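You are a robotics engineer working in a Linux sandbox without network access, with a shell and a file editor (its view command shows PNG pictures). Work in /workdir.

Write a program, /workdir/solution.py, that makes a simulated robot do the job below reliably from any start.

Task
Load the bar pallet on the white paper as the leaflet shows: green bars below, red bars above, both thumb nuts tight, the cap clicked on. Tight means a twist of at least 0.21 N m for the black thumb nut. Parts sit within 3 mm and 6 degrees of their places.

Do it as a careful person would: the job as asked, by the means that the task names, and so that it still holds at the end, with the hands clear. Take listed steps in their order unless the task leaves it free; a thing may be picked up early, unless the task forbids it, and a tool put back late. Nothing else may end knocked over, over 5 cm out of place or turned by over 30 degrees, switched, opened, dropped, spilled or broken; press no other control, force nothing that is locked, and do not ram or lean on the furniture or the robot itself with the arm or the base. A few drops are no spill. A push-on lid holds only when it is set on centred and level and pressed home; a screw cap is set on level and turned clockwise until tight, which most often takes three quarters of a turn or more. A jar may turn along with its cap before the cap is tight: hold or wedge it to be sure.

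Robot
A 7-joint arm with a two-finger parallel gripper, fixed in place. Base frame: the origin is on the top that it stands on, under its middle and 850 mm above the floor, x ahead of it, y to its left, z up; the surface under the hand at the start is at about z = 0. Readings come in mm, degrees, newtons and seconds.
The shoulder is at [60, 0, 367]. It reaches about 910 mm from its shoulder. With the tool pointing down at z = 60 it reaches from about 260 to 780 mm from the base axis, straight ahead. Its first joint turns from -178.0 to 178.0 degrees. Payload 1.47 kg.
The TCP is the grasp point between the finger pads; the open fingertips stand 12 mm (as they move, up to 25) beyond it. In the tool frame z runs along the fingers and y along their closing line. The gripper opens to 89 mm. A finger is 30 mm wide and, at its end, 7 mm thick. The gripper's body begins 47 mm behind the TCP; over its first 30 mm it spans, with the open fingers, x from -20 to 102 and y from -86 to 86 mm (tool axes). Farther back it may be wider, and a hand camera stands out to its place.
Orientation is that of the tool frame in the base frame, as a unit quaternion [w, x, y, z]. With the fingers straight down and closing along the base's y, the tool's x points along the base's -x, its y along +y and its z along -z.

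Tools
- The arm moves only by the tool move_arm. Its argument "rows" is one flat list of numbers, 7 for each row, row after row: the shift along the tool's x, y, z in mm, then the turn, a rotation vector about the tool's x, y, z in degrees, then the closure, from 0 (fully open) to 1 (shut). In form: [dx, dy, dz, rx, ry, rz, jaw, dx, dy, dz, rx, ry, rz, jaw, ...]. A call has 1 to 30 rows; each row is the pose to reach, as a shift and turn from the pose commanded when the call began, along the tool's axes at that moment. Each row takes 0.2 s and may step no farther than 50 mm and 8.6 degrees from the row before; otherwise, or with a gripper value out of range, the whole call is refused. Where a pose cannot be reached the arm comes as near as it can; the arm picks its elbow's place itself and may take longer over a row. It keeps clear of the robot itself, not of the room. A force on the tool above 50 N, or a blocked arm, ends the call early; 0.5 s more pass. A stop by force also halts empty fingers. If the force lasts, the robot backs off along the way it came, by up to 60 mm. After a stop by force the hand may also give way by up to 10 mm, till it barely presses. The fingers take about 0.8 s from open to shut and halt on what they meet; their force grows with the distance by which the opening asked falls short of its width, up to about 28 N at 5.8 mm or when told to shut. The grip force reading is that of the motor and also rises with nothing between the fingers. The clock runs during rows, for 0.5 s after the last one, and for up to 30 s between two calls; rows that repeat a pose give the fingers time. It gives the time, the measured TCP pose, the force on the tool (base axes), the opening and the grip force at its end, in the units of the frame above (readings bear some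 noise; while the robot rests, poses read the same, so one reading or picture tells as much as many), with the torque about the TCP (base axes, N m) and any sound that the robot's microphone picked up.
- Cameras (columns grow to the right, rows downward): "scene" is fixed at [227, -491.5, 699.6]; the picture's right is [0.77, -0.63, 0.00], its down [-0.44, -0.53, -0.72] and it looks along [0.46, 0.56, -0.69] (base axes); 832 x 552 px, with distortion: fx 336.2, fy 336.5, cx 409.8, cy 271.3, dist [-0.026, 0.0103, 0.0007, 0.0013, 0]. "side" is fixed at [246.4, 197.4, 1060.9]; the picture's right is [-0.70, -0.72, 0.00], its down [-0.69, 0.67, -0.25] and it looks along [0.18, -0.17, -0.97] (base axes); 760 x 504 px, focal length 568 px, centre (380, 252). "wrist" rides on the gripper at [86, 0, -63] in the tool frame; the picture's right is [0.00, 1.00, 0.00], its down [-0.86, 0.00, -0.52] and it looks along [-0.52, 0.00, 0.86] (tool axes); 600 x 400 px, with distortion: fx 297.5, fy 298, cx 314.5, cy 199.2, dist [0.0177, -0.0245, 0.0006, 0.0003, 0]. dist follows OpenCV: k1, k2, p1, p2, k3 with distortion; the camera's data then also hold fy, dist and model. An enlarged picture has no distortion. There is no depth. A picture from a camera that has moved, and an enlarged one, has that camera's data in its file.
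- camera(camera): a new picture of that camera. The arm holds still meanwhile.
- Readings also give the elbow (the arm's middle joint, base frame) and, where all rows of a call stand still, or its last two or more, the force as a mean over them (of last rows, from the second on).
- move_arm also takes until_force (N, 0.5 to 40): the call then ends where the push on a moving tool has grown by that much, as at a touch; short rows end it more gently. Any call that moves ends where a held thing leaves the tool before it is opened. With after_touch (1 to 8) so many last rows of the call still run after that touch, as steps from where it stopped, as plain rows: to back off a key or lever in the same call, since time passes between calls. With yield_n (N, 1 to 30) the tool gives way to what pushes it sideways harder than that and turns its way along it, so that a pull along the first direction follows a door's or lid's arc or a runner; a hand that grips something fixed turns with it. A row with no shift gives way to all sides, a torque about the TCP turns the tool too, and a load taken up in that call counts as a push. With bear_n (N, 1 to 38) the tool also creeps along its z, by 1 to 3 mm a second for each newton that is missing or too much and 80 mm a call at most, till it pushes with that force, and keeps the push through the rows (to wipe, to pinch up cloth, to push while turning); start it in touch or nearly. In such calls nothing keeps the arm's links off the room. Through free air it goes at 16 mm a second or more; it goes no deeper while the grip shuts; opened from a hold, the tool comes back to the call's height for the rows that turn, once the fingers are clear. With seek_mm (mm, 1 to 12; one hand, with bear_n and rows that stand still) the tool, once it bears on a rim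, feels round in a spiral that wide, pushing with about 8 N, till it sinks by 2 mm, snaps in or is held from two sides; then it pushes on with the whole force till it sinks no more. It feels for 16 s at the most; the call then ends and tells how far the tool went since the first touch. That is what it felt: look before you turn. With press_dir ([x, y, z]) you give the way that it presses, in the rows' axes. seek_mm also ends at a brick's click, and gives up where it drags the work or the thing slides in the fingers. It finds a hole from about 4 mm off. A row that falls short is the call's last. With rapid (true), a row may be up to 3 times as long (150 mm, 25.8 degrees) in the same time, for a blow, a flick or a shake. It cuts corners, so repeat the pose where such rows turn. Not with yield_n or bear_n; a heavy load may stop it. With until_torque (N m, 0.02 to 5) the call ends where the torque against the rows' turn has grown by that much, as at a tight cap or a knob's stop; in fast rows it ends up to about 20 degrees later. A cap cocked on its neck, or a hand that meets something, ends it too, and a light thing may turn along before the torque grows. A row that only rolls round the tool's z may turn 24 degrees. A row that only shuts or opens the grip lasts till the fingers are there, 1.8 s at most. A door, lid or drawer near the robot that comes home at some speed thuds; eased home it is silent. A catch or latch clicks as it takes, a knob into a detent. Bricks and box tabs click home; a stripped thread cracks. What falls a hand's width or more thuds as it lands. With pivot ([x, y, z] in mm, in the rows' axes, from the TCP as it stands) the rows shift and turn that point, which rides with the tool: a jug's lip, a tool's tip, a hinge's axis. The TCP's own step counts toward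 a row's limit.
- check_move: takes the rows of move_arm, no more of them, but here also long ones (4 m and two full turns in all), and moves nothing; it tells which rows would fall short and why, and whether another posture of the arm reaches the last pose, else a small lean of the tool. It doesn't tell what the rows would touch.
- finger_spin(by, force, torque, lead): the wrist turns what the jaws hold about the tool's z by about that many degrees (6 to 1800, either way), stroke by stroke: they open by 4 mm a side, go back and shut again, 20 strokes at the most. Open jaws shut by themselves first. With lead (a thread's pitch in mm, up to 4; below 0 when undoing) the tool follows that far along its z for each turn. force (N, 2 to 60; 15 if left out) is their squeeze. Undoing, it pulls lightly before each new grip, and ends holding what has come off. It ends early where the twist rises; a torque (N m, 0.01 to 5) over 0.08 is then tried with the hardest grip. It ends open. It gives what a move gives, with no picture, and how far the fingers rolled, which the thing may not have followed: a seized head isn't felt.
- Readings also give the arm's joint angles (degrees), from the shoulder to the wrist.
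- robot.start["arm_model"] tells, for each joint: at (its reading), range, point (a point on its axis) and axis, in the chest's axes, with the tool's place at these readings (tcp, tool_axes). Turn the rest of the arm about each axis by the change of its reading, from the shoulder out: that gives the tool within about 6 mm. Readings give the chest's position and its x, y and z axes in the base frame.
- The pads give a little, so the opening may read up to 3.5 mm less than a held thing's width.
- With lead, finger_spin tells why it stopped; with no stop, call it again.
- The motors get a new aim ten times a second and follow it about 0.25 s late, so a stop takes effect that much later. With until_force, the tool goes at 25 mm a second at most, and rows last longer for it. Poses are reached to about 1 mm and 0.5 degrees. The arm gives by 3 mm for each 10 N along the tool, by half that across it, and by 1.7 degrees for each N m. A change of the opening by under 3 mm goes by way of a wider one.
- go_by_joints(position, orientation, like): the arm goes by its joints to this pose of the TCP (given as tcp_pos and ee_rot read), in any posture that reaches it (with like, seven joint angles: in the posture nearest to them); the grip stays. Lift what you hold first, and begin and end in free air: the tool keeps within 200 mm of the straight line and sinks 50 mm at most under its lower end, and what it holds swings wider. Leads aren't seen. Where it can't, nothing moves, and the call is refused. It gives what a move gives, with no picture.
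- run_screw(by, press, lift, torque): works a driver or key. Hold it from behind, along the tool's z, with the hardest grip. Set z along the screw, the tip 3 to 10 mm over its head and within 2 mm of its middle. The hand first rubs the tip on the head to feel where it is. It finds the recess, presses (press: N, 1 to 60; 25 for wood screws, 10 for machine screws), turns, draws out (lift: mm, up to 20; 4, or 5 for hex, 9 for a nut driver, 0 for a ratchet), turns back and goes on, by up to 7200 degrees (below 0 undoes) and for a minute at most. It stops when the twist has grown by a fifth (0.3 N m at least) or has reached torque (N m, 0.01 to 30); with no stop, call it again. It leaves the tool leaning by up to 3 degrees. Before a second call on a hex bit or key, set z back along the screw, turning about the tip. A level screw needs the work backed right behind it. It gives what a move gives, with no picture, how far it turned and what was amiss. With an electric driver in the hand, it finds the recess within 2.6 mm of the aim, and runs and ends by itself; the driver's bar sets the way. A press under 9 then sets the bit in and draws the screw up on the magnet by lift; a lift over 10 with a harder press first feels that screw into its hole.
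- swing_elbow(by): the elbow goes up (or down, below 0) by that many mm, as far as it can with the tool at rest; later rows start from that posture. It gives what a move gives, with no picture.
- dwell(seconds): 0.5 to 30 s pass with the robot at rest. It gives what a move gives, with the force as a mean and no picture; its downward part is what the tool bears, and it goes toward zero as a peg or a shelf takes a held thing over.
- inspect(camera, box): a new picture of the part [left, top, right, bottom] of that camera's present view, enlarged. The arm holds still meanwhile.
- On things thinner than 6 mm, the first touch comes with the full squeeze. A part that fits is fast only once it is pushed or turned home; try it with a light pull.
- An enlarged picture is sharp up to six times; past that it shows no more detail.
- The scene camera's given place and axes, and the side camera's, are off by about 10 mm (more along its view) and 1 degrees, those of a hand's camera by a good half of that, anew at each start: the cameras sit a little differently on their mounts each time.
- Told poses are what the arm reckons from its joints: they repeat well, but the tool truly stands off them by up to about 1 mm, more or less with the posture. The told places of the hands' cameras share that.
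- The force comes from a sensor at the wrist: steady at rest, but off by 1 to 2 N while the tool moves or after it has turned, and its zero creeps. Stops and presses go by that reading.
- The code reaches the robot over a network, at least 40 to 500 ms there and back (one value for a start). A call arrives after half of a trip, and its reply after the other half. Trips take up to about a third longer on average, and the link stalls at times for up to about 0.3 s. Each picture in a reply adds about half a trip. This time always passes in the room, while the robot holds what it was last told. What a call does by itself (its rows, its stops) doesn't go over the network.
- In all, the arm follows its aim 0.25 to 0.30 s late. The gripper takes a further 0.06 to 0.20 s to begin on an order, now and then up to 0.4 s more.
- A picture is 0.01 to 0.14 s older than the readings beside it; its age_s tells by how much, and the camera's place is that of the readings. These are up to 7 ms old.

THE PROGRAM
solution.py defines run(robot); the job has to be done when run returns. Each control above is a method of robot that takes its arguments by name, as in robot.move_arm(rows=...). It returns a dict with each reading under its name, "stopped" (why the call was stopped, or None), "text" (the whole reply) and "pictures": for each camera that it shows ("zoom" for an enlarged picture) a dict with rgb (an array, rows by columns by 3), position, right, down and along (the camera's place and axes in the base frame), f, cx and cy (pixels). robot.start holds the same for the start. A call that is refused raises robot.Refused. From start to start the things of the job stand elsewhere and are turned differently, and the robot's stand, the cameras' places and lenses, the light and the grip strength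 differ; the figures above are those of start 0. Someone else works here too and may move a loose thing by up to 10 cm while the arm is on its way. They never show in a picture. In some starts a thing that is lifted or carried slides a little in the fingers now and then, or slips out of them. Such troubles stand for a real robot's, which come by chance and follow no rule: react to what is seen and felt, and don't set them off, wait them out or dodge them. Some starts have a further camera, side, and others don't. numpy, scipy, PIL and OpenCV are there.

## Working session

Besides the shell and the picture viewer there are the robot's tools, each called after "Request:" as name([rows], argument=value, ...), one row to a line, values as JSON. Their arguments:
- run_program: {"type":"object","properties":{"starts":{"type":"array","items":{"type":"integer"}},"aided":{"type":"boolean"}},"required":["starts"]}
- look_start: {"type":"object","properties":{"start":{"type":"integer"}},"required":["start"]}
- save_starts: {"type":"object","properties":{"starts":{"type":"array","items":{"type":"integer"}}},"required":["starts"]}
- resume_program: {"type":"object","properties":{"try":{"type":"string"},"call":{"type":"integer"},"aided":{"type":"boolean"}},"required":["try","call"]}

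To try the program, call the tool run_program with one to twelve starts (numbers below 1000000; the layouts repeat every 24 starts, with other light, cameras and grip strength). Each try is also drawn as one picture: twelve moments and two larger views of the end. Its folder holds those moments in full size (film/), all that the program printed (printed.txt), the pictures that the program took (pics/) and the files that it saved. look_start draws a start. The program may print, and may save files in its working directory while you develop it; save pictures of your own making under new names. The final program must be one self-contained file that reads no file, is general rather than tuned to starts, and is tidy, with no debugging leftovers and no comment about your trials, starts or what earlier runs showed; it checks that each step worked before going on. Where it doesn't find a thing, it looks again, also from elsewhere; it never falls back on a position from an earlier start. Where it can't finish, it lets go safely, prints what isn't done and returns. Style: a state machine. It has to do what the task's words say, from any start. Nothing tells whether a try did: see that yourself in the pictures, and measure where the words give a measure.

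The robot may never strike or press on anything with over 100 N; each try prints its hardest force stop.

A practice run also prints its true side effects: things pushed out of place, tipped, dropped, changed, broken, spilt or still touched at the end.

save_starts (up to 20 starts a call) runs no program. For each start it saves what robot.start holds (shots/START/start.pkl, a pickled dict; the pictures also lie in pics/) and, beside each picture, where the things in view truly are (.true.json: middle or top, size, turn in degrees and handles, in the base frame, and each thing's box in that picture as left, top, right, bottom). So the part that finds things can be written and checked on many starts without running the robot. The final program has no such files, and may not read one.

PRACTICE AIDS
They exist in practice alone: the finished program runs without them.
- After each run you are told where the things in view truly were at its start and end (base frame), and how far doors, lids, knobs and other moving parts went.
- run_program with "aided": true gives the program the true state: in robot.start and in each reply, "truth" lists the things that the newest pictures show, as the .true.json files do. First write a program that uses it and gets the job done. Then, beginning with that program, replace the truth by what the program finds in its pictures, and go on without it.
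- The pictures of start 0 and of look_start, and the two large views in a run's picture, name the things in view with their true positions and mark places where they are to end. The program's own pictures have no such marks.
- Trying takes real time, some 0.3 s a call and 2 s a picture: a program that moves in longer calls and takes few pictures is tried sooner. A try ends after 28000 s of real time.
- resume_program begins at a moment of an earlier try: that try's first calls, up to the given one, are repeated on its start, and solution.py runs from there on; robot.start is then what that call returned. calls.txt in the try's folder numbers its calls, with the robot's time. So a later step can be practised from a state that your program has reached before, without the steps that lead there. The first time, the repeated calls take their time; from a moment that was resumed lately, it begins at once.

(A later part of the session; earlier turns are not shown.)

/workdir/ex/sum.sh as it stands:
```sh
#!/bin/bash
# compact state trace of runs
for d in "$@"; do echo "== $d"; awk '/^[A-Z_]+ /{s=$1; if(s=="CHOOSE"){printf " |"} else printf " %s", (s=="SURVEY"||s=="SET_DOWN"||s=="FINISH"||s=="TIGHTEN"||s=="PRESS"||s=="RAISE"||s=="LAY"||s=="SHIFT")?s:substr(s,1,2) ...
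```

Request:
run_program(starts=[6,8,12,16,21,4,11,14,23,13,1,18])

```text
start 6: the program ran to its end; ended at 1179 s after 604 calls; force stops 0; side effects: none; picture: runs/020_start6/film.png
truly, at the start (base frame, mm): green anodised bar middle [325.0, -23.0, 17.0], turned -51.0 degrees; green anodised bar middle [431.0, -306.0, 13.0], turned -67.0 degrees; green anodised bar middle [392.0, -89.0, 17.0], turned -45.0 degrees; green anodised bar middle [427.0, -124.0, 17.0], turned -47.0 degrees; green anodised bar middle [588.0, -166.0, 13.0], turned -146.0 degrees; red anodised bar middle [597.0, 96.0, 13.0], turned 75.0 degrees; red anodised bar middle [450.0, 39.0, 17.0], turned -45.0 degrees; red anodised bar middle [485.0, 4.0, 17.0], turned -45.0 degrees; red anodised bar middle [716.0, -8.0, 13.0], turned -42.0 degrees; red anodised bar middle [556.0, -66.0, 17.0], turned -46.0 degrees; yellow divider middle [301.0, 441.0, 22.0], turned -47.0 degrees; white strap middle [472.0, 259.0, 20.0], turned -47.0 degrees; black thumb nut middle [334.0, 181.0, 9.0], turned -74.0 degrees; black thumb nut middle [275.0, 253.0, 8.0], turned -24.0 degrees; blue cap middle [174.0, 370.0, 9.0], turned -117.0 degrees; bar pallet middle [335.0, 104.0, 49.0], turned -48.0 degrees
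truly, at the end (base frame, mm): green anodised bar middle [291.0, 131.0, 25.0], turned 130.0 degrees; green anodised bar middle [265.0, 161.0, 25.0], turned -50.0 degrees; green anodised bar middle [318.0, 99.0, 25.0], turned -49.0 degrees; green anodised bar middle [238.0, 193.0, 25.0], turned 131.0 degrees; green anodised bar middle [212.0, 224.0, 25.0], turned -50.0 degrees; red anodised bar middle [212.0, 224.0, 58.0], turned -50.0 degrees; red anodised bar middle [292.0, 131.0, 58.0], turned 129.0 degrees; red anodised bar middle [239.0, 194.0, 58.0], turned 132.0 degrees; red anodised bar middle [318.0, 99.0, 58.0], turned -50.0 degrees; red anodised bar middle [265.0, 162.0, 58.0], turned -50.0 degrees; yellow divider middle [265.0, 162.0, 43.0], turned -50.0 degrees; white strap middle [265.0, 163.0, 74.0], turned -50.0 degrees; black thumb nut middle [201.0, 216.0, 86.0], turned -80.0 degrees; black thumb nut middle [307.0, 91.0, 86.0], turned 167.0 degrees; blue cap middle [254.0, 153.0, 88.0], turned -72.0 degrees; bar pallet middle [265.0, 162.0, 46.0], turned -50.0 degrees
Done: the pallet is loaded, both nuts are tight and the cap has clicked on.

start 8: the program ran to its end; ended at 660 s after 423 calls; force stops 0; side effects: none; picture: runs/020_start8/film.png
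truly, at the start (base frame, mm): green anodised bar middle [327.0, -23.0, 17.0], turned -53.0 degrees; green anodised bar middle [356.0, -54.0, 17.0], turned -46.0 degrees; green anodised bar middle [383.0, -283.0, 13.0], turned 176.0 degrees; green anodised bar middle [427.0, -124.0, 17.0], turned -47.0 degrees; green anodised bar middle [491.0, -136.0, 17.0], turned -45.0 degrees; red anodised bar middle [414.0, 75.0, 16.0], turned -46.0 degrees; red anodised bar middle [411.0, 212.0, 21.0], turned -56.0 degrees; red anodised bar middle [485.0, 4.0, 17.0], turned -45.0 degrees; red anodised bar middle [520.0, -31.0, 17.0], turned -43.0 degrees; red anodised bar middle [613.0, -147.0, 13.0], turned -78.0 degrees; yellow divider middle [282.0, 444.0, 22.0], turned -45.0 degrees; white strap middle [498.0, 306.0, 12.0], turned -45.0 degrees; black thumb nut middle [432.0, 185.0, 16.0], turned -152.0 degrees; black thumb nut middle [616.0, 109.0, 8.0], turned -5.0 degrees; blue cap middle [118.0, 312.0, 9.0], turned -45.0 degrees; bar pallet middle [322.0, 115.0, 53.0], turned -55.0 degrees
truly, at the end (base frame, mm): green anodised bar middle [268.0, -256.0, 13.0], turned -6.0 degrees; green anodised bar middle [357.0, -54.0, 17.0], turned -46.0 degrees; green anodised bar middle [263.0, 162.0, 29.0], turned 107.0 degrees; green anodised bar middle [286.0, 84.0, 32.0], turned 106.0 degrees; green anodised bar middle [253.0, 202.0, 27.0], turned -74.0 degrees; red anodised bar middle [502.0, -255.0, 13.0], turned 150.0 degrees; red anodised bar middle [411.0, 212.0, 21.0], turned -56.0 degrees; red anodised bar middle [485.0, 4.0, 17.0], turned -45.0 degrees; red anodised bar middle [521.0, -31.0, 17.0], turned -43.0 degrees; red anodised bar middle [613.0, -147.0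, 13.0], turned -78.0 degrees; yellow divider middle [282.0, 444.0, 22.0], turned -45.0 degrees; white strap middle [498.0, 306.0, 12.0], turned -45.0 degrees; black thumb nut middle [432.0, 185.0, 16.0], turned -152.0 degrees; black thumb nut middle [616.0, 109.0, 8.0], turned -5.0 degrees; blue cap middle [118.0, 312.0, 9.0], turned -45.0 degrees; bar tray middle [439.0, -42.0, 5.0], turned -45.0 degrees
Not done. Still to put on: 2 x green, 1 x divider, 5 x red, 1 x strap, 2 x nut, 1 x cap

start 12: the program ran to its end; ended at 1154 s after 575 calls; force stops 0; side effects: none; picture: runs/020_start12/film.png
truly, at the start (base frame, mm): green anodised bar middle [321.0, -18.0, 17.0], turned -44.0 degrees; green anodised bar middle [356.0, -54.0, 17.0], turned -46.0 degrees; green anodised bar middle [539.0, -197.0, 13.0], turned 161.0 degrees; green anodised bar middle [465.0, -156.0, 17.0], turned -56.0 degrees; green anodised bar middle [697.0, -23.0, 13.0], turned -178.0 degrees; red anodised bar middle [416.0, 75.0, 16.0], turned -46.0 degrees; red anodised bar middle [450.0, 40.0, 17.0], turned -44.0 degrees; red anodised bar middle [485.0, 4.0, 17.0], turned -45.0 degrees; red anodised bar middle [520.0, -31.0, 17.0], turned -43.0 degrees; red anodised bar middle [615.0, 84.0, 13.0], turned -131.0 degrees; yellow divider middle [281.0, 444.0, 22.0], turned -45.0 degrees; white strap middle [458.0, 267.0, 20.0], turned -45.0 degrees; black thumb nut middle [322.0, 251.0, 8.0], turned -97.0 degrees; black thumb nut middle [109.0, 310.0, 8.0], turned -29.0 degrees; blue cap middle [337.0, 214.0, 10.0], turned -136.0 degrees; pallet leaflet middle [541.0, 459.0, 133.0], turned -57.0 degrees
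truly, at the end (base frame, mm): green anodised bar middle [239.0, 177.0, 25.0], turned -67.0 degrees; green anodised bar middle [208.0, 253.0, 25.0], turned -67.0 degrees; green anodised bar middle [255.0, 140.0, 25.0], turned 113.0 degrees; green anodised bar middle [223.0, 215.0, 25.0], turned 112.0 degrees; green anodised bar middle [272.0, 102.0, 25.0], turned -67.0 degrees; red anodised bar middle [239.0, 178.0, 58.0], turned -67.0 degrees; red anodised bar middle [223.0, 215.0, 58.0], turned 111.0 degrees; red anodised bar middle [256.0, 140.0, 58.0], turned 112.0 degrees; red anodised bar middle [207.0, 253.0, 58.0], turned -67.0 degrees; red anodised bar middle [271.0, 102.0, 58.0], turned -67.0 degrees; yellow divider middle [240.0, 177.0, 43.0], turned -67.0 degrees; white strap middle [240.0, 177.0, 74.0], turned -67.0 degrees; black thumb nut middle [259.0, 97.0, 86.0], turned 75.0 degrees; black thumb nut middle [195.0, 248.0, 86.0], turned 50.0 degrees; blue cap middle [227.0, 172.0, 88.0], turned 83.0 degrees; bar pallet middle [239.0, 177.0, 46.0], turned -67.0 degrees
truly, parts that move: feeder ram slides from 0 (shut) to 124 (open) mm: 0 at the start, 0 to 0 on the way, 0 at the end
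Done: the pallet is loaded, both nuts are tight and the cap has clicked on.

start 16: the program ran to its end; ended at 1408 s after 655 calls; force stops 0; side effects: none; picture: runs/020_start16/film.png
truly, at the start (base frame, mm): green anodised bar middle [296.0, -40.0, 17.0], turned -44.0 degrees; green anodised bar middle [547.0, -190.0, 13.0], turned 114.0 degrees; green anodised bar middle [366.0, -111.0, 17.0], turned -45.0 degrees; green anodised bar middle [401.0, -147.0, 17.0], turned -47.0 degrees; green anodised bar middle [436.0, -182.0, 17.0], turned -44.0 degrees; red anodised bar middle [391.0, 53.0, 16.0], turned -47.0 degrees; red anodised bar middle [425.0, 17.0, 17.0], turned -44.0 degrees; red anodised bar middle [460.0, -18.0, 17.0], turned -45.0 degrees; red anodised bar middle [283.0, 249.0, 13.0], turned 95.0 degrees; red anodised bar middle [664.0, -63.0, 13.0], turned -136.0 degrees; yellow divider middle [282.0, 445.0, 22.0], turned -45.0 degrees; white strap middle [459.0, 268.0, 20.0], turned -45.0 degrees; black thumb nut middle [207.0, 427.0, 16.0], turned -89.0 degrees; black thumb nut middle [549.0, 70.0, 8.0], turned 100.0 degrees; blue cap middle [346.0, 233.0, 9.0], turned 21.0 degrees; bar tray middle [413.0, -65.0, 5.0], turned -45.0 degrees
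truly, at the end (base frame, mm): green anodised bar middle [270.0, 82.0, 25.0], turned -69.0 degrees; green anodised bar middle [214.0, 235.0, 25.0], turned -70.0 degrees; green anodised bar middle [228.0, 197.0, 25.0], turned 111.0 degrees; green anodised bar middle [257.0, 120.0, 25.0], turned 109.0 degrees; green anodised bar middle [242.0, 159.0, 25.0], turned -69.0 degrees; red anodised bar middle [257.0, 121.0, 58.0], turned 111.0 degrees; red anodised bar middle [214.0, 235.0, 58.0], turned -70.0 degrees; red anodised bar middle [229.0, 198.0, 58.0], turned 108.0 degrees; red anodised bar middle [270.0, 82.0, 58.0], turned -70.0 degrees; red anodised bar middle [242.0, 159.0, 58.0], turned -70.0 degrees; yellow divider middle [242.0, 159.0, 43.0], turned -70.0 degrees; white strap middle [243.0, 159.0, 74.0], turned -70.0 degrees; black thumb nut middle [201.0, 231.0, 86.0], turned 76.0 degrees; black thumb nut middle [258.0, 77.0, 86.0], turned 28.0 degrees; blue cap middle [230.0, 154.0, 88.0], turned 10.0 degrees; bar pallet middle [242.0, 159.0, 46.0], turned -70.0 degrees
truly, parts that move: feeder ram slides from 0 (shut) to 124 (open) mm: 0 at the start, 0 to 0 on the way, 0 at the end
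Done: the pallet is loaded, both nuts are tight and the cap has clicked on.

start 21: the program ran to its end; ended at 1628 s after 839 calls; force stops 0; side effects: none; picture: runs/020_start21/film.png
truly, at the start (base frame, mm): green anodised bar middle [321.0, -18.0, 17.0], turned -44.0 degrees; green anodised bar middle [356.0, -54.0, 17.0], turned -46.0 degrees; green anodised bar middle [392.0, -89.0, 17.0], turned -45.0 degrees; green anodised bar middle [427.0, -124.0, 17.0], turned -47.0 degrees; green anodised bar middle [343.0, -237.0, 13.0], turned 65.0 degrees; red anodised bar middle [416.0, 75.0, 16.0], turned -45.0 degrees; red anodised bar middle [609.0, 116.0, 13.0], turned 63.0 degrees; red anodised bar middle [485.0, 4.0, 17.0], turned -45.0 degrees; red anodised bar middle [520.0, -31.0, 17.0], turned -43.0 degrees; red anodised bar middle [586.0, -176.0, 13.0], turned 125.0 degrees; yellow divider middle [297.0, 448.0, 22.0], turned -45.0 degrees; white strap middle [475.0, 272.0, 20.0], turned -45.0 degrees; black thumb nut middle [225.0, 309.0, 8.0], turned 157.0 degrees; black thumb nut middle [354.0, 254.0, 13.0], turned 177.0 degrees; blue cap middle [353.0, 573.0, 9.0], turned 129.0 degrees; bar pallet middle [318.0, 89.0, 53.0], turned -36.0 degrees
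truly, at the end (base frame, mm): green anodised bar middle [283.0, 94.0, 25.0], turned -72.0 degrees; green anodised bar middle [231.0, 250.0, 25.0], turned -72.0 degrees; green anodised bar middle [256.0, 172.0, 25.0], turned -71.0 degrees; green anodised bar middle [244.0, 210.0, 25.0], turned 110.0 degrees; green anodised bar middle [270.0, 133.0, 25.0], turned 107.0 degrees; red anodised bar middle [232.0, 250.0, 58.0], turned -71.0 degrees; red anodised bar middle [283.0, 94.0, 58.0], turned -72.0 degrees; red anodised bar middle [270.0, 134.0, 58.0], turned 106.0 degrees; red anodised bar middle [244.0, 211.0, 58.0], turned 107.0 degrees; red anodised bar middle [257.0, 172.0, 58.0], turned -71.0 degrees; yellow divider middle [257.0, 172.0, 43.0], turned -71.0 degrees; white strap middle [257.0, 172.0, 74.0], turned -71.0 degrees; black thumb nut middle [218.0, 245.0, 86.0], turned 145.0 degrees; black thumb nut middle [270.0, 90.0, 86.0], turned -72.0 degrees; blue cap middle [244.0, 168.0, 88.0], turned -133.0 degrees; bar pallet middle [257.0, 172.0, 46.0], turned -72.0 degrees
truly, parts that move: feeder ram slides from 0 (shut) to 124 (open) mm: 0 at the start, 0 to 0 on the way, 0 at the end
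Done: the pallet is loaded, both nuts are tight and the cap has clicked on.

start 4: the program ran to its end; ended at 1108 s after 538 calls; force stops 0; side effects: none; picture: runs/020_start4/film.png
truly, at the start (base frame, mm): green anodised bar middle [214.0, 260.0, 17.0], turned -89.0 degrees; green anodised bar middle [262.0, 56.0, 17.0], turned -94.0 degrees; green anodised bar middle [214.0, 160.0, 17.0], turned -90.0 degrees; green anodised bar middle [462.0, 130.0, 13.0], turned -163.0 degrees; green anodised bar middle [338.0, 114.0, 17.0], turned -90.0 degrees; red anodised bar middle [346.0, 260.0, 17.0], turned -91.0 degrees; red anodised bar middle [537.0, 159.0, 13.0], turned 1.0 degrees; red anodised bar middle [341.0, 185.0, 17.0], turned -54.0 degrees; red anodised bar middle [221.0, -34.0, 13.0], turned -179.0 degrees; red anodised bar middle [440.0, -42.0, 13.0], turned 124.0 degrees; yellow divider middle [513.0, 615.0, 22.0], turned -90.0 degrees; white strap middle [513.0, 365.0, 20.0], turned -90.0 degrees; black thumb nut middle [374.0, 428.0, 8.0], turned -121.0 degrees; black thumb nut middle [403.0, 580.0, 8.0], turned -131.0 degrees; blue cap middle [347.0, 602.0, 9.0], turned -20.0 degrees; network lead middle [420.0, -174.0, 37.0]
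truly, at the end (base frame, mm): green anodised bar middle [225.0, 450.0, 25.0], turned -99.0 degrees; green anodised bar middle [236.0, 531.0, 25.0], turned -97.0 degrees; green anodised bar middle [214.0, 368.0, 25.0], turned -97.0 degrees; green anodised bar middle [220.0, 409.0, 25.0], turned 83.0 degrees; green anodised bar middle [230.0, 491.0, 25.0], turned 83.0 degrees; red anodised bar middle [214.0, 369.0, 58.0], turned -97.0 degrees; red anodised bar middle [231.0, 491.0, 58.0], turned 84.0 degrees; red anodised bar middle [225.0, 450.0, 58.0], turned -99.0 degrees; red anodised bar middle [236.0, 531.0, 58.0], turned -97.0 degrees; red anodised bar middle [220.0, 409.0, 58.0], turned 83.0 degrees; yellow divider middle [225.0, 450.0, 43.0], turned -98.0 degrees; white strap middle [225.0, 450.0, 74.0], turned -97.0 degrees; black thumb nut middle [201.0, 370.0, 86.0], turned 140.0 degrees; black thumb nut middle [222.0, 533.0, 86.0], turned -78.0 degrees; blue cap middle [211.0, 452.0, 88.0], turned -117.0 degrees; bar pallet middle [225.0, 450.0, 46.0], turned -98.0 degrees
Done: the pallet is loaded, both nuts are tight and the cap has clicked on.

start 11: the program ran to its end; ended at 1028 s after 476 calls; force stops 0; side effects: none; picture: runs/020_start11/film.png
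truly, at the start (base frame, mm): green anodised bar middle [334.0, 44.0, 17.0], turned -133.0 degrees; green anodised bar middle [300.0, 8.0, 17.0], turned -135.0 degrees; green anodised bar middle [265.0, -28.0, 17.0], turned -134.0 degrees; green anodised bar middle [230.0, -64.0, 17.0], turned -136.0 degrees; green anodised bar middle [177.0, -227.0, 13.0], turned -179.0 degrees; red anodised bar middle [429.0, -48.0, 17.0], turned -135.0 degrees; red anodised bar middle [395.0, -84.0, 17.0], turned -133.0 degrees; red anodised bar middle [455.0, -252.0, 13.0], turned -74.0 degrees; red anodised bar middle [325.0, -156.0, 17.0], turned -132.0 degrees; red anodised bar middle [291.0, -192.0, 17.0], turned -135.0 degrees; yellow divider middle [798.0, 64.0, 22.0], turned -135.0 degrees; white strap middle [621.0, -112.0, 20.0], turned -135.0 degrees; black thumb nut middle [583.0, 61.0, 8.0], turned 173.0 degrees; black thumb nut middle [640.0, 142.0, 8.0], turned 22.0 degrees; blue cap middle [519.0, -11.0, 9.0], turned 102.0 degrees; bar tray middle [312.0, -74.0, 5.0], turned -134.0 degrees
truly, at the end (base frame, mm): green anodised bar middle [448.0, 135.0, 25.0], turned 37.0 degrees; green anodised bar middle [513.0, 184.0, 25.0], turned 38.0 degrees; green anodised bar middle [546.0, 209.0, 25.0], turned -143.0 degrees; green anodised bar middle [415.0, 110.0, 25.0], turned -142.0 degrees; green anodised bar middle [481.0, 159.0, 25.0], turned -144.0 degrees; red anodised bar middle [448.0, 134.0, 58.0], turned 39.0 degrees; red anodised bar middle [514.0, 183.0, 58.0], turned 39.0 degrees; red anodised bar middle [415.0, 109.0, 58.0], turned -142.0 degrees; red anodised bar middle [480.0, 159.0, 58.0], turned -143.0 degrees; red anodised bar middle [546.0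, 209.0, 58.0], turned -143.0 degrees; yellow divider middle [481.0, 159.0, 43.0], turned -143.0 degrees; white strap middle [481.0, 159.0, 74.0], turned -143.0 degrees; black thumb nut middle [407.0, 121.0, 86.0], turned -156.0 degrees; black thumb nut middle [538.0, 220.0, 86.0], turned 163.0 degrees; blue cap middle [472.0, 170.0, 88.0], turned -95.0 degrees; bar pallet middle [481.0, 159.0, 46.0], turned -143.0 degrees
Done: the pallet is loaded, both nuts are tight and the cap has clicked on.

start 14: the program ran to its end; ended at 1274 s after 680 calls; force stops 0; side effects: none; picture: runs/020_start14/film.png
truly, at the start (base frame, mm): green anodised bar middle [194.0, -109.0, 17.0], turned -134.0 degrees; green anodised bar middle [158.0, -144.0, 17.0], turned -136.0 degrees; green anodised bar middle [123.0, -180.0, 17.0], turned -135.0 degrees; green anodised bar middle [88.0, -215.0, 17.0], turned -137.0 degrees; green anodised bar middle [52.0, -250.0, 17.0], turned -134.0 degrees; red anodised bar middle [287.0, -202.0, 17.0], turned -136.0 degrees; red anodised bar middle [252.0, -238.0, 17.0], turned -134.0 degrees; red anodised bar middle [173.0, -322.0, 17.0], turned 179.0 degrees; red anodised bar middle [280.0, -448.0, 13.0], turned -40.0 degrees; red anodised bar middle [16.0, -354.0, 13.0], turned 170.0 degrees; yellow divider middle [656.0, -69.0, 22.0], turned -135.0 degrees; white strap middle [479.0, -246.0, 20.0], turned -135.0 degrees; black thumb nut middle [477.0, -36.0, 8.0], turned 47.0 degrees; black thumb nut middle [394.0, -155.0, 8.0], turned -34.0 degrees; blue cap middle [485.0, 106.0, 9.0], turned -45.0 degrees; bar pallet middle [332.0, 24.0, 46.0], turned -135.0 degrees
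truly, at the end (base frame, mm): green anodised bar middle [415.0, 77.0, 25.0], turned -137.0 degrees; green anodised bar middle [326.0, -8.0, 25.0], turned 43.0 degrees; green anodised bar middle [296.0, -36.0, 25.0], turned -136.0 degrees; green anodised bar middle [356.0, 21.0, 25.0], turned -136.0 degrees; green anodised bar middle [386.0, 48.0, 25.0], turned 44.0 degrees; red anodised bar middle [296.0, -36.0, 58.0], turned -135.0 degrees; red anodised bar middle [326.0, -8.0, 58.0], turned 42.0 degrees; red anodised bar middle [386.0, 48.0, 58.0], turned 43.0 degrees; red anodised bar middle [415.0, 77.0, 58.0], turned -135.0 degrees; red anodised bar middle [355.0, 21.0, 58.0], turned -135.0 degrees; yellow divider middle [355.0, 20.0, 43.0], turned -136.0 degrees; white strap middle [356.0, 21.0, 74.0], turned -136.0 degrees; black thumb nut middle [406.0, 87.0, 86.0], turned 31.0 degrees; black thumb nut middle [286.0, -26.0, 86.0], turned -51.0 degrees; blue cap middle [346.0, 30.0, 88.0], turned -25.0 degrees; bar pallet middle [356.0, 20.0, 46.0], turned -137.0 degrees
truly, parts that move: feeder ram slides from 0 (shut) to 124 (open) mm: 0 at the start, 0 to 0 on the way, 0 at the end
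Done: the pallet is loaded, both nuts are tight and the cap has clicked on.

start 23: the program ran to its end; ended at 1584 s after 823 calls; force stops 0; side effects: none; picture: runs/020_start23/film.png
truly, at the start (base frame, mm): green anodised bar middle [214.0, 260.0, 17.0], turned -89.0 degrees; green anodised bar middle [214.0, 210.0, 17.0], turned -91.0 degrees; green anodised bar middle [214.0, 160.0, 17.0], turned -90.0 degrees; green anodised bar middle [214.0, 110.0, 17.0], turned -92.0 degrees; green anodised bar middle [209.0, -27.0, 13.0], turned -104.0 degrees; red anodised bar middle [365.0, 454.0, 13.0], turned -13.0 degrees; red anodised bar middle [346.0, 210.0, 17.0], turned -89.0 degrees; red anodised bar middle [421.0, -39.0, 13.0], turned 67.0 degrees; red anodised bar middle [357.0, 96.0, 17.0], turned 90.0 degrees; red anodised bar middle [484.0, 186.0, 13.0], turned 89.0 degrees; yellow divider middle [518.0, 619.0, 22.0], turned -88.0 degrees; white strap middle [525.0, 369.0, 20.0], turned -88.0 degrees; black thumb nut middle [458.0, 628.0, 16.0], turned -173.0 degrees; black thumb nut middle [361.0, 352.0, 8.0], turned 162.0 degrees; blue cap middle [278.0, 724.0, 9.0], turned 30.0 degrees; bar tray middle [280.0, 160.0, 5.0], turned -90.0 degrees
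truly, at the end (base frame, mm): green anodised bar middle [220.0, 452.0, 25.0], turned -89.0 degrees; green anodised bar middle [219.0, 492.0, 25.0], turned 92.0 degrees; green anodised bar middle [221.0, 410.0, 25.0], turned 92.0 degrees; green anodised bar middle [218.0, 533.0, 25.0], turned -90.0 degrees; green anodised bar middle [221.0, 369.0, 25.0], turned -89.0 degrees; red anodised bar middle [219.0, 451.0, 58.0], turned -10.0 degrees; red anodised bar middle [219.0, 492.0, 58.0], turned 93.0 degrees; red anodised bar middle [218.0, 534.0, 58.0], turned -89.0 degrees; red anodised bar middle [220.0, 410.0, 58.0], turned 93.0 degrees; red anodised bar middle [220.0, 369.0, 58.0], turned -91.0 degrees; yellow divider middle [219.0, 451.0, 43.0], turned -89.0 degrees; white strap middle [219.0, 452.0, 74.0], turned -89.0 degrees; black thumb nut middle [204.0, 533.0, 86.0], turned -77.0 degrees; black thumb nut middle [207.0, 369.0, 86.0], turned -137.0 degrees; blue cap middle [205.0, 451.0, 88.0], turned 30.0 degrees; bar pallet middle [219.0, 451.0, 46.0], turned -89.0 degrees
Done: the pallet is loaded, both nuts are tight and the cap has clicked on.

start 13: the program ran to its end; ended at 905 s after 452 calls; force stops 0; side effects: none; picture: runs/020_start13/film.png
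truly, at the start (base frame, mm): green anodised bar middle [214.0, 260.0, 17.0], turned -89.0 degrees; green anodised bar middle [324.0, 47.0, 17.0], turned 92.0 degrees; green anodised bar middle [214.0, 160.0, 17.0], turned -90.0 degrees; green anodised bar middle [214.0, 110.0, 17.0], turned -92.0 degrees; green anodised bar middle [191.0, -16.0, 13.0], turned -127.0 degrees; red anodised bar middle [361.0, 474.0, 13.0], turned 20.0 degrees; red anodised bar middle [494.0, 128.0, 13.0], turned -14.0 degrees; red anodised bar middle [346.0, 160.0, 17.0], turned -90.0 degrees; red anodised bar middle [358.0, 246.0, 17.0], turned -135.0 degrees; red anodised bar middle [356.0, -53.0, 13.0], turned 111.0 degrees; yellow divider middle [519.0, 610.0, 22.0], turned -90.0 degrees; white strap middle [520.0, 360.0, 20.0], turned -90.0 degrees; black thumb nut middle [361.0, 588.0, 8.0], turned -26.0 degrees; black thumb nut middle [447.0, 304.0, 16.0], turned 44.0 degrees; blue cap middle [400.0, 377.0, 9.0], turned -97.0 degrees; bar pallet middle [218.0, 452.0, 46.0], turned -90.0 degrees
truly, at the end (base frame, mm): green anodised bar middle [204.0, 410.0, 25.0], turned 80.0 degrees; green anodised bar middle [217.0, 491.0, 25.0], turned 82.0 degrees; green anodised bar middle [211.0, 450.0, 25.0], turned -99.0 degrees; green anodised bar middle [224.0, 531.0, 25.0], turned -99.0 degrees; green anodised bar middle [197.0, 369.0, 25.0], turned -99.0 degrees; red anodised bar middle [218.0, 490.0, 58.0], turned 82.0 degrees; red anodised bar middle [204.0, 410.0, 58.0], turned 82.0 degrees; red anodised bar middle [210.0, 450.0, 58.0], turned -99.0 degrees; red anodised bar middle [197.0, 370.0, 58.0], turned -99.0 degrees; red anodised bar middle [224.0, 531.0,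 58.0], turned -99.0 degrees; yellow divider middle [211.0, 450.0, 43.0], turned -99.0 degrees; white strap middle [211.0, 451.0, 74.0], turned -100.0 degrees; black thumb nut middle [210.0, 533.0, 86.0], turned -39.0 degrees; black thumb nut middle [183.0, 371.0, 86.0], turned 65.0 degrees; blue cap middle [197.0, 452.0, 88.0], turned 44.0 degrees; bar pallet middle [211.0, 450.0, 46.0], turned -99.0 degrees
Done: the pallet is loaded, both nuts are tight and the cap has clicked on.

start 1: the program ran to its end; ended at 1123 s after 553 calls; force stops 0; side effects: none; picture: runs/020_start1/film.png
truly, at the start (base frame, mm): green anodised bar middle [354.0, -189.0, 17.0], turned 99.0 degrees; green anodised bar middle [214.0, -40.0, 17.0], turned -91.0 degrees; green anodised bar middle [214.0, -90.0, 17.0], turned -90.0 degrees; green anodised bar middle [214.0, -140.0, 17.0], turned -92.0 degrees; green anodised bar middle [214.0, -190.0, 17.0], turned -89.0 degrees; red anodised bar middle [370.0, 168.0, 13.0], turned 34.0 degrees; red anodised bar middle [346.0, -40.0, 17.0], turned -89.0 degrees; red anodised bar middle [561.0, -92.0, 13.0], turned 33.0 degrees; red anodised bar middle [505.0, -263.0, 13.0], turned -130.0 degrees; red anodised bar middle [219.0, -309.0, 13.0], turned 104.0 degrees; yellow divider middle [528.0, 352.0, 22.0], turned -91.0 degrees; white strap middle [525.0, 102.0, 20.0], turned -91.0 degrees; black thumb nut middle [458.0, 259.0, 16.0], turned -94.0 degrees; black thumb nut middle [345.0, 364.0, 8.0], turned -178.0 degrees; blue cap middle [456.0, 39.0, 17.0], turned 71.0 degrees; bar tray middle [280.0, -90.0, 5.0], turned -90.0 degrees
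truly, at the end (base frame, mm): green anodised bar middle [258.0, 254.0, 25.0], turned 89.0 degrees; green anodised bar middle [256.0, 131.0, 25.0], turned -91.0 degrees; green anodised bar middle [257.0, 173.0, 25.0], turned 88.0 degrees; green anodised bar middle [260.0, 295.0, 25.0], turned -92.0 degrees; green anodised bar middle [257.0, 214.0, 25.0], turned -91.0 degrees; red anodised bar middle [257.0, 172.0, 58.0], turned 87.0 degrees; red anodised bar middle [255.0, 131.0, 58.0], turned -91.0 degrees; red anodised bar middle [260.0, 296.0, 57.0], turned -90.0 degrees; red anodised bar middle [259.0, 254.0, 58.0], turned 89.0 degrees; red anodised bar middle [257.0, 213.0, 58.0], turned -94.0 degrees; yellow divider middle [258.0, 213.0, 43.0], turned -91.0 degrees; white strap middle [258.0, 214.0, 74.0], turned -92.0 degrees; black thumb nut middle [241.0, 132.0, 86.0], turned -6.0 degrees; black thumb nut middle [246.0, 296.0, 86.0], turned 0.0 degrees; blue cap middle [244.0, 214.0, 88.0], turned -107.0 degrees; bar pallet middle [258.0, 213.0, 46.0], turned -92.0 degrees
truly, parts that move: feeder ram slides from 0 (shut) to 124 (open) mm: 0 at the start, 0 to 0 on the way, 0 at the end
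Done: the pallet is loaded, both nuts are tight and the cap has clicked on.

start 18: the program ran to its end; ended at 1195 s after 516 calls; force stops 0; side effects: none; picture: runs/020_start18/film.png
truly, at the start (base frame, mm): green anodised bar middle [152.0, -208.0, 13.0], turned 106.0 degrees; green anodised bar middle [214.0, 10.0, 17.0], turned -91.0 degrees; green anodised bar middle [516.0, -58.0, 13.0], turned -92.0 degrees; green anodised bar middle [384.0, -249.0, 13.0], turned 94.0 degrees; green anodised bar middle [214.0, -140.0, 17.0], turned -89.0 degrees; red anodised bar middle [337.0, 279.0, 13.0], turned 36.0 degrees; red anodised bar middle [346.0, 10.0, 17.0], turned -89.0 degrees; red anodised bar middle [346.0, -40.0, 17.0], turned -90.0 degrees; red anodised bar middle [346.0, -90.0, 17.0], turned -88.0 degrees; red anodised bar middle [346.0, -140.0, 17.0], turned -91.0 degrees; yellow divider middle [513.0, 415.0, 22.0], turned -90.0 degrees; white strap middle [513.0, 165.0, 20.0], turned -90.0 degrees; black thumb nut middle [376.0, 161.0, 8.0], turned 17.0 degrees; black thumb nut middle [454.0, 485.0, 16.0], turned -68.0 degrees; blue cap middle [434.0, 73.0, 17.0], turned 156.0 degrees; desk computer middle [323.0, -425.0, 224.0], turned -90.0 degrees
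truly, at the end (base frame, mm): green anodised bar middle [217.0, 212.0, 25.0], turned 86.0 degrees; green anodised bar middle [216.0, 170.0, 25.0], turned 87.0 degrees; green anodised bar middle [219.0, 253.0, 25.0], turned -92.0 degrees; green anodised bar middle [221.0, 294.0, 25.0], turned 88.0 degrees; green anodised bar middle [224.0, 335.0, 25.0], turned -93.0 degrees; red anodised bar middle [218.0, 212.0, 58.0], turned 85.0 degrees; red anodised bar middle [215.0, 172.0, 58.0], turned -92.0 degrees; red anodised bar middle [223.0, 334.0, 58.0], turned -93.0 degrees; red anodised bar middle [219.0, 253.0, 58.0], turned -93.0 degrees; red anodised bar middle [222.0, 294.0, 58.0], turned 89.0 degrees; yellow divider middle [220.0, 253.0, 43.0], turned -93.0 degrees; white strap middle [219.0, 253.0, 74.0], turned -93.0 degrees; black thumb nut middle [210.0, 335.0, 86.0], turned -14.0 degrees; black thumb nut middle [202.0, 172.0, 86.0], turned -13.0 degrees; blue cap middle [206.0, 253.0, 88.0], turned 148.0 degrees; bar pallet middle [220.0, 253.0, 46.0], turned -93.0 degrees
truly, parts that move: feeder ram slides from 0 (shut) to 124 (open) mm: 0 at the start, 0 to 0 on the way, 0 at the end
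Done: the pallet is loaded, both nuts are tight and the cap has clicked on.
```

```bash
cd /workdir && ls runs | tail -20 && wc -l src/*.py && ex/sum.sh runs/020_start8 runs/020_start23
```

```text
018_start38
018_start40
018_start45
019_start30
019_start32
019_start36
019_start40
019_start45
020_start1
020_start11
020_start12
020_start13
020_start14
020_start16
020_start18
020_start21
020_start23
020_start4
020_start6
020_start8
     9 src/00_head.py
    90 src/10_geometry.py
   166 src/20_parts.py
   238 src/30_vision.py
   267 src/40_detect.py
   233 src/50_arm.py
   388 src/60_plan.py
   628 src/70_job.py
  2019 total
== runs/020_start8
 SURVEY |g AP PI AP PI AP PI SET_DOWN |r AP | RAISE LAY SURVEY |r AP PI SET_DOWN | SHIFT SURVEY |g AP PI AL IN AL IN AL IN CH(0.2) |g AP PI AL IN AL IN AL IN~~ CH(1.4) |g .(2.6) |g AP PI AP |g AP PI AL IN AL IN AL IN AL IN AL IN AL IN AL IN AL IN AL IN AL IN AL IN AL IN AL IN AL IN FINISH SET_DOWN
== runs/020_start23
 SURVEY |g .(0.2) |g AP PI AL AL IN CH(0.4) |g AP!R |g .(0.0) |g AP PI AL SET_DOWN |g AP PI AP |g .(-0.1) |g AP PI AL SET_DOWN |g AP PI AL AL IN SURVEY |d .(0.1) |r ~(-1.1) |r AP PI AL AL IN CH(-0.7) |r .(-1.2) |r AP PI AL SURVEY |r .(-0.4) |r AP PI AL IN~ AL IN~~ CH(-0.5) |s AP PI AL SURVEY |s .(0.2) |n AP PI AL IN TIGHTEN(9.3)(4.1)(-0.3) CH(-0.4) |n AP PI AL SET_DOWN |n AP PI AL SURVEY |n AP PI AL SET_DOWN!THUD SET_DOWN SURVEY |n AP PI AL SET_DOWN |n AP PI AL IN TIGHTEN(8.8)(4.3)(0.4) CH(0.2) |c AP PI AL SET_DOWN |c AP PI AL IN PRESS CH(2.1) | FINISH
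```

```bash
cd /workdir && cat runs/020_start8/printed.txt | tail -30; ls runs/020_start8 runs/020_start8/film; wc runs/020_start8/log.txt
```

```text
Not done. Still to put on: 2 x green, 1 x divider, 5 x red, 1 x strap, 2 x nut, 1 x cap
runs/020_start8:
calls.txt
film
film.png
log.txt
pics
printed.txt
solution.py
state224.pkl
state266.pkl
state289.pkl
views.pkl

runs/020_start8/film:
00_0s.png
01_21s.png
02_64s.png
03_95s.png
04_128s.png
05_162s.png
06_207s.png
07_269s.png
08_335s.png
09_440s.png
10_542s.png
11_660s.png
  574  6442 36228 runs/020_start8/log.txt
```

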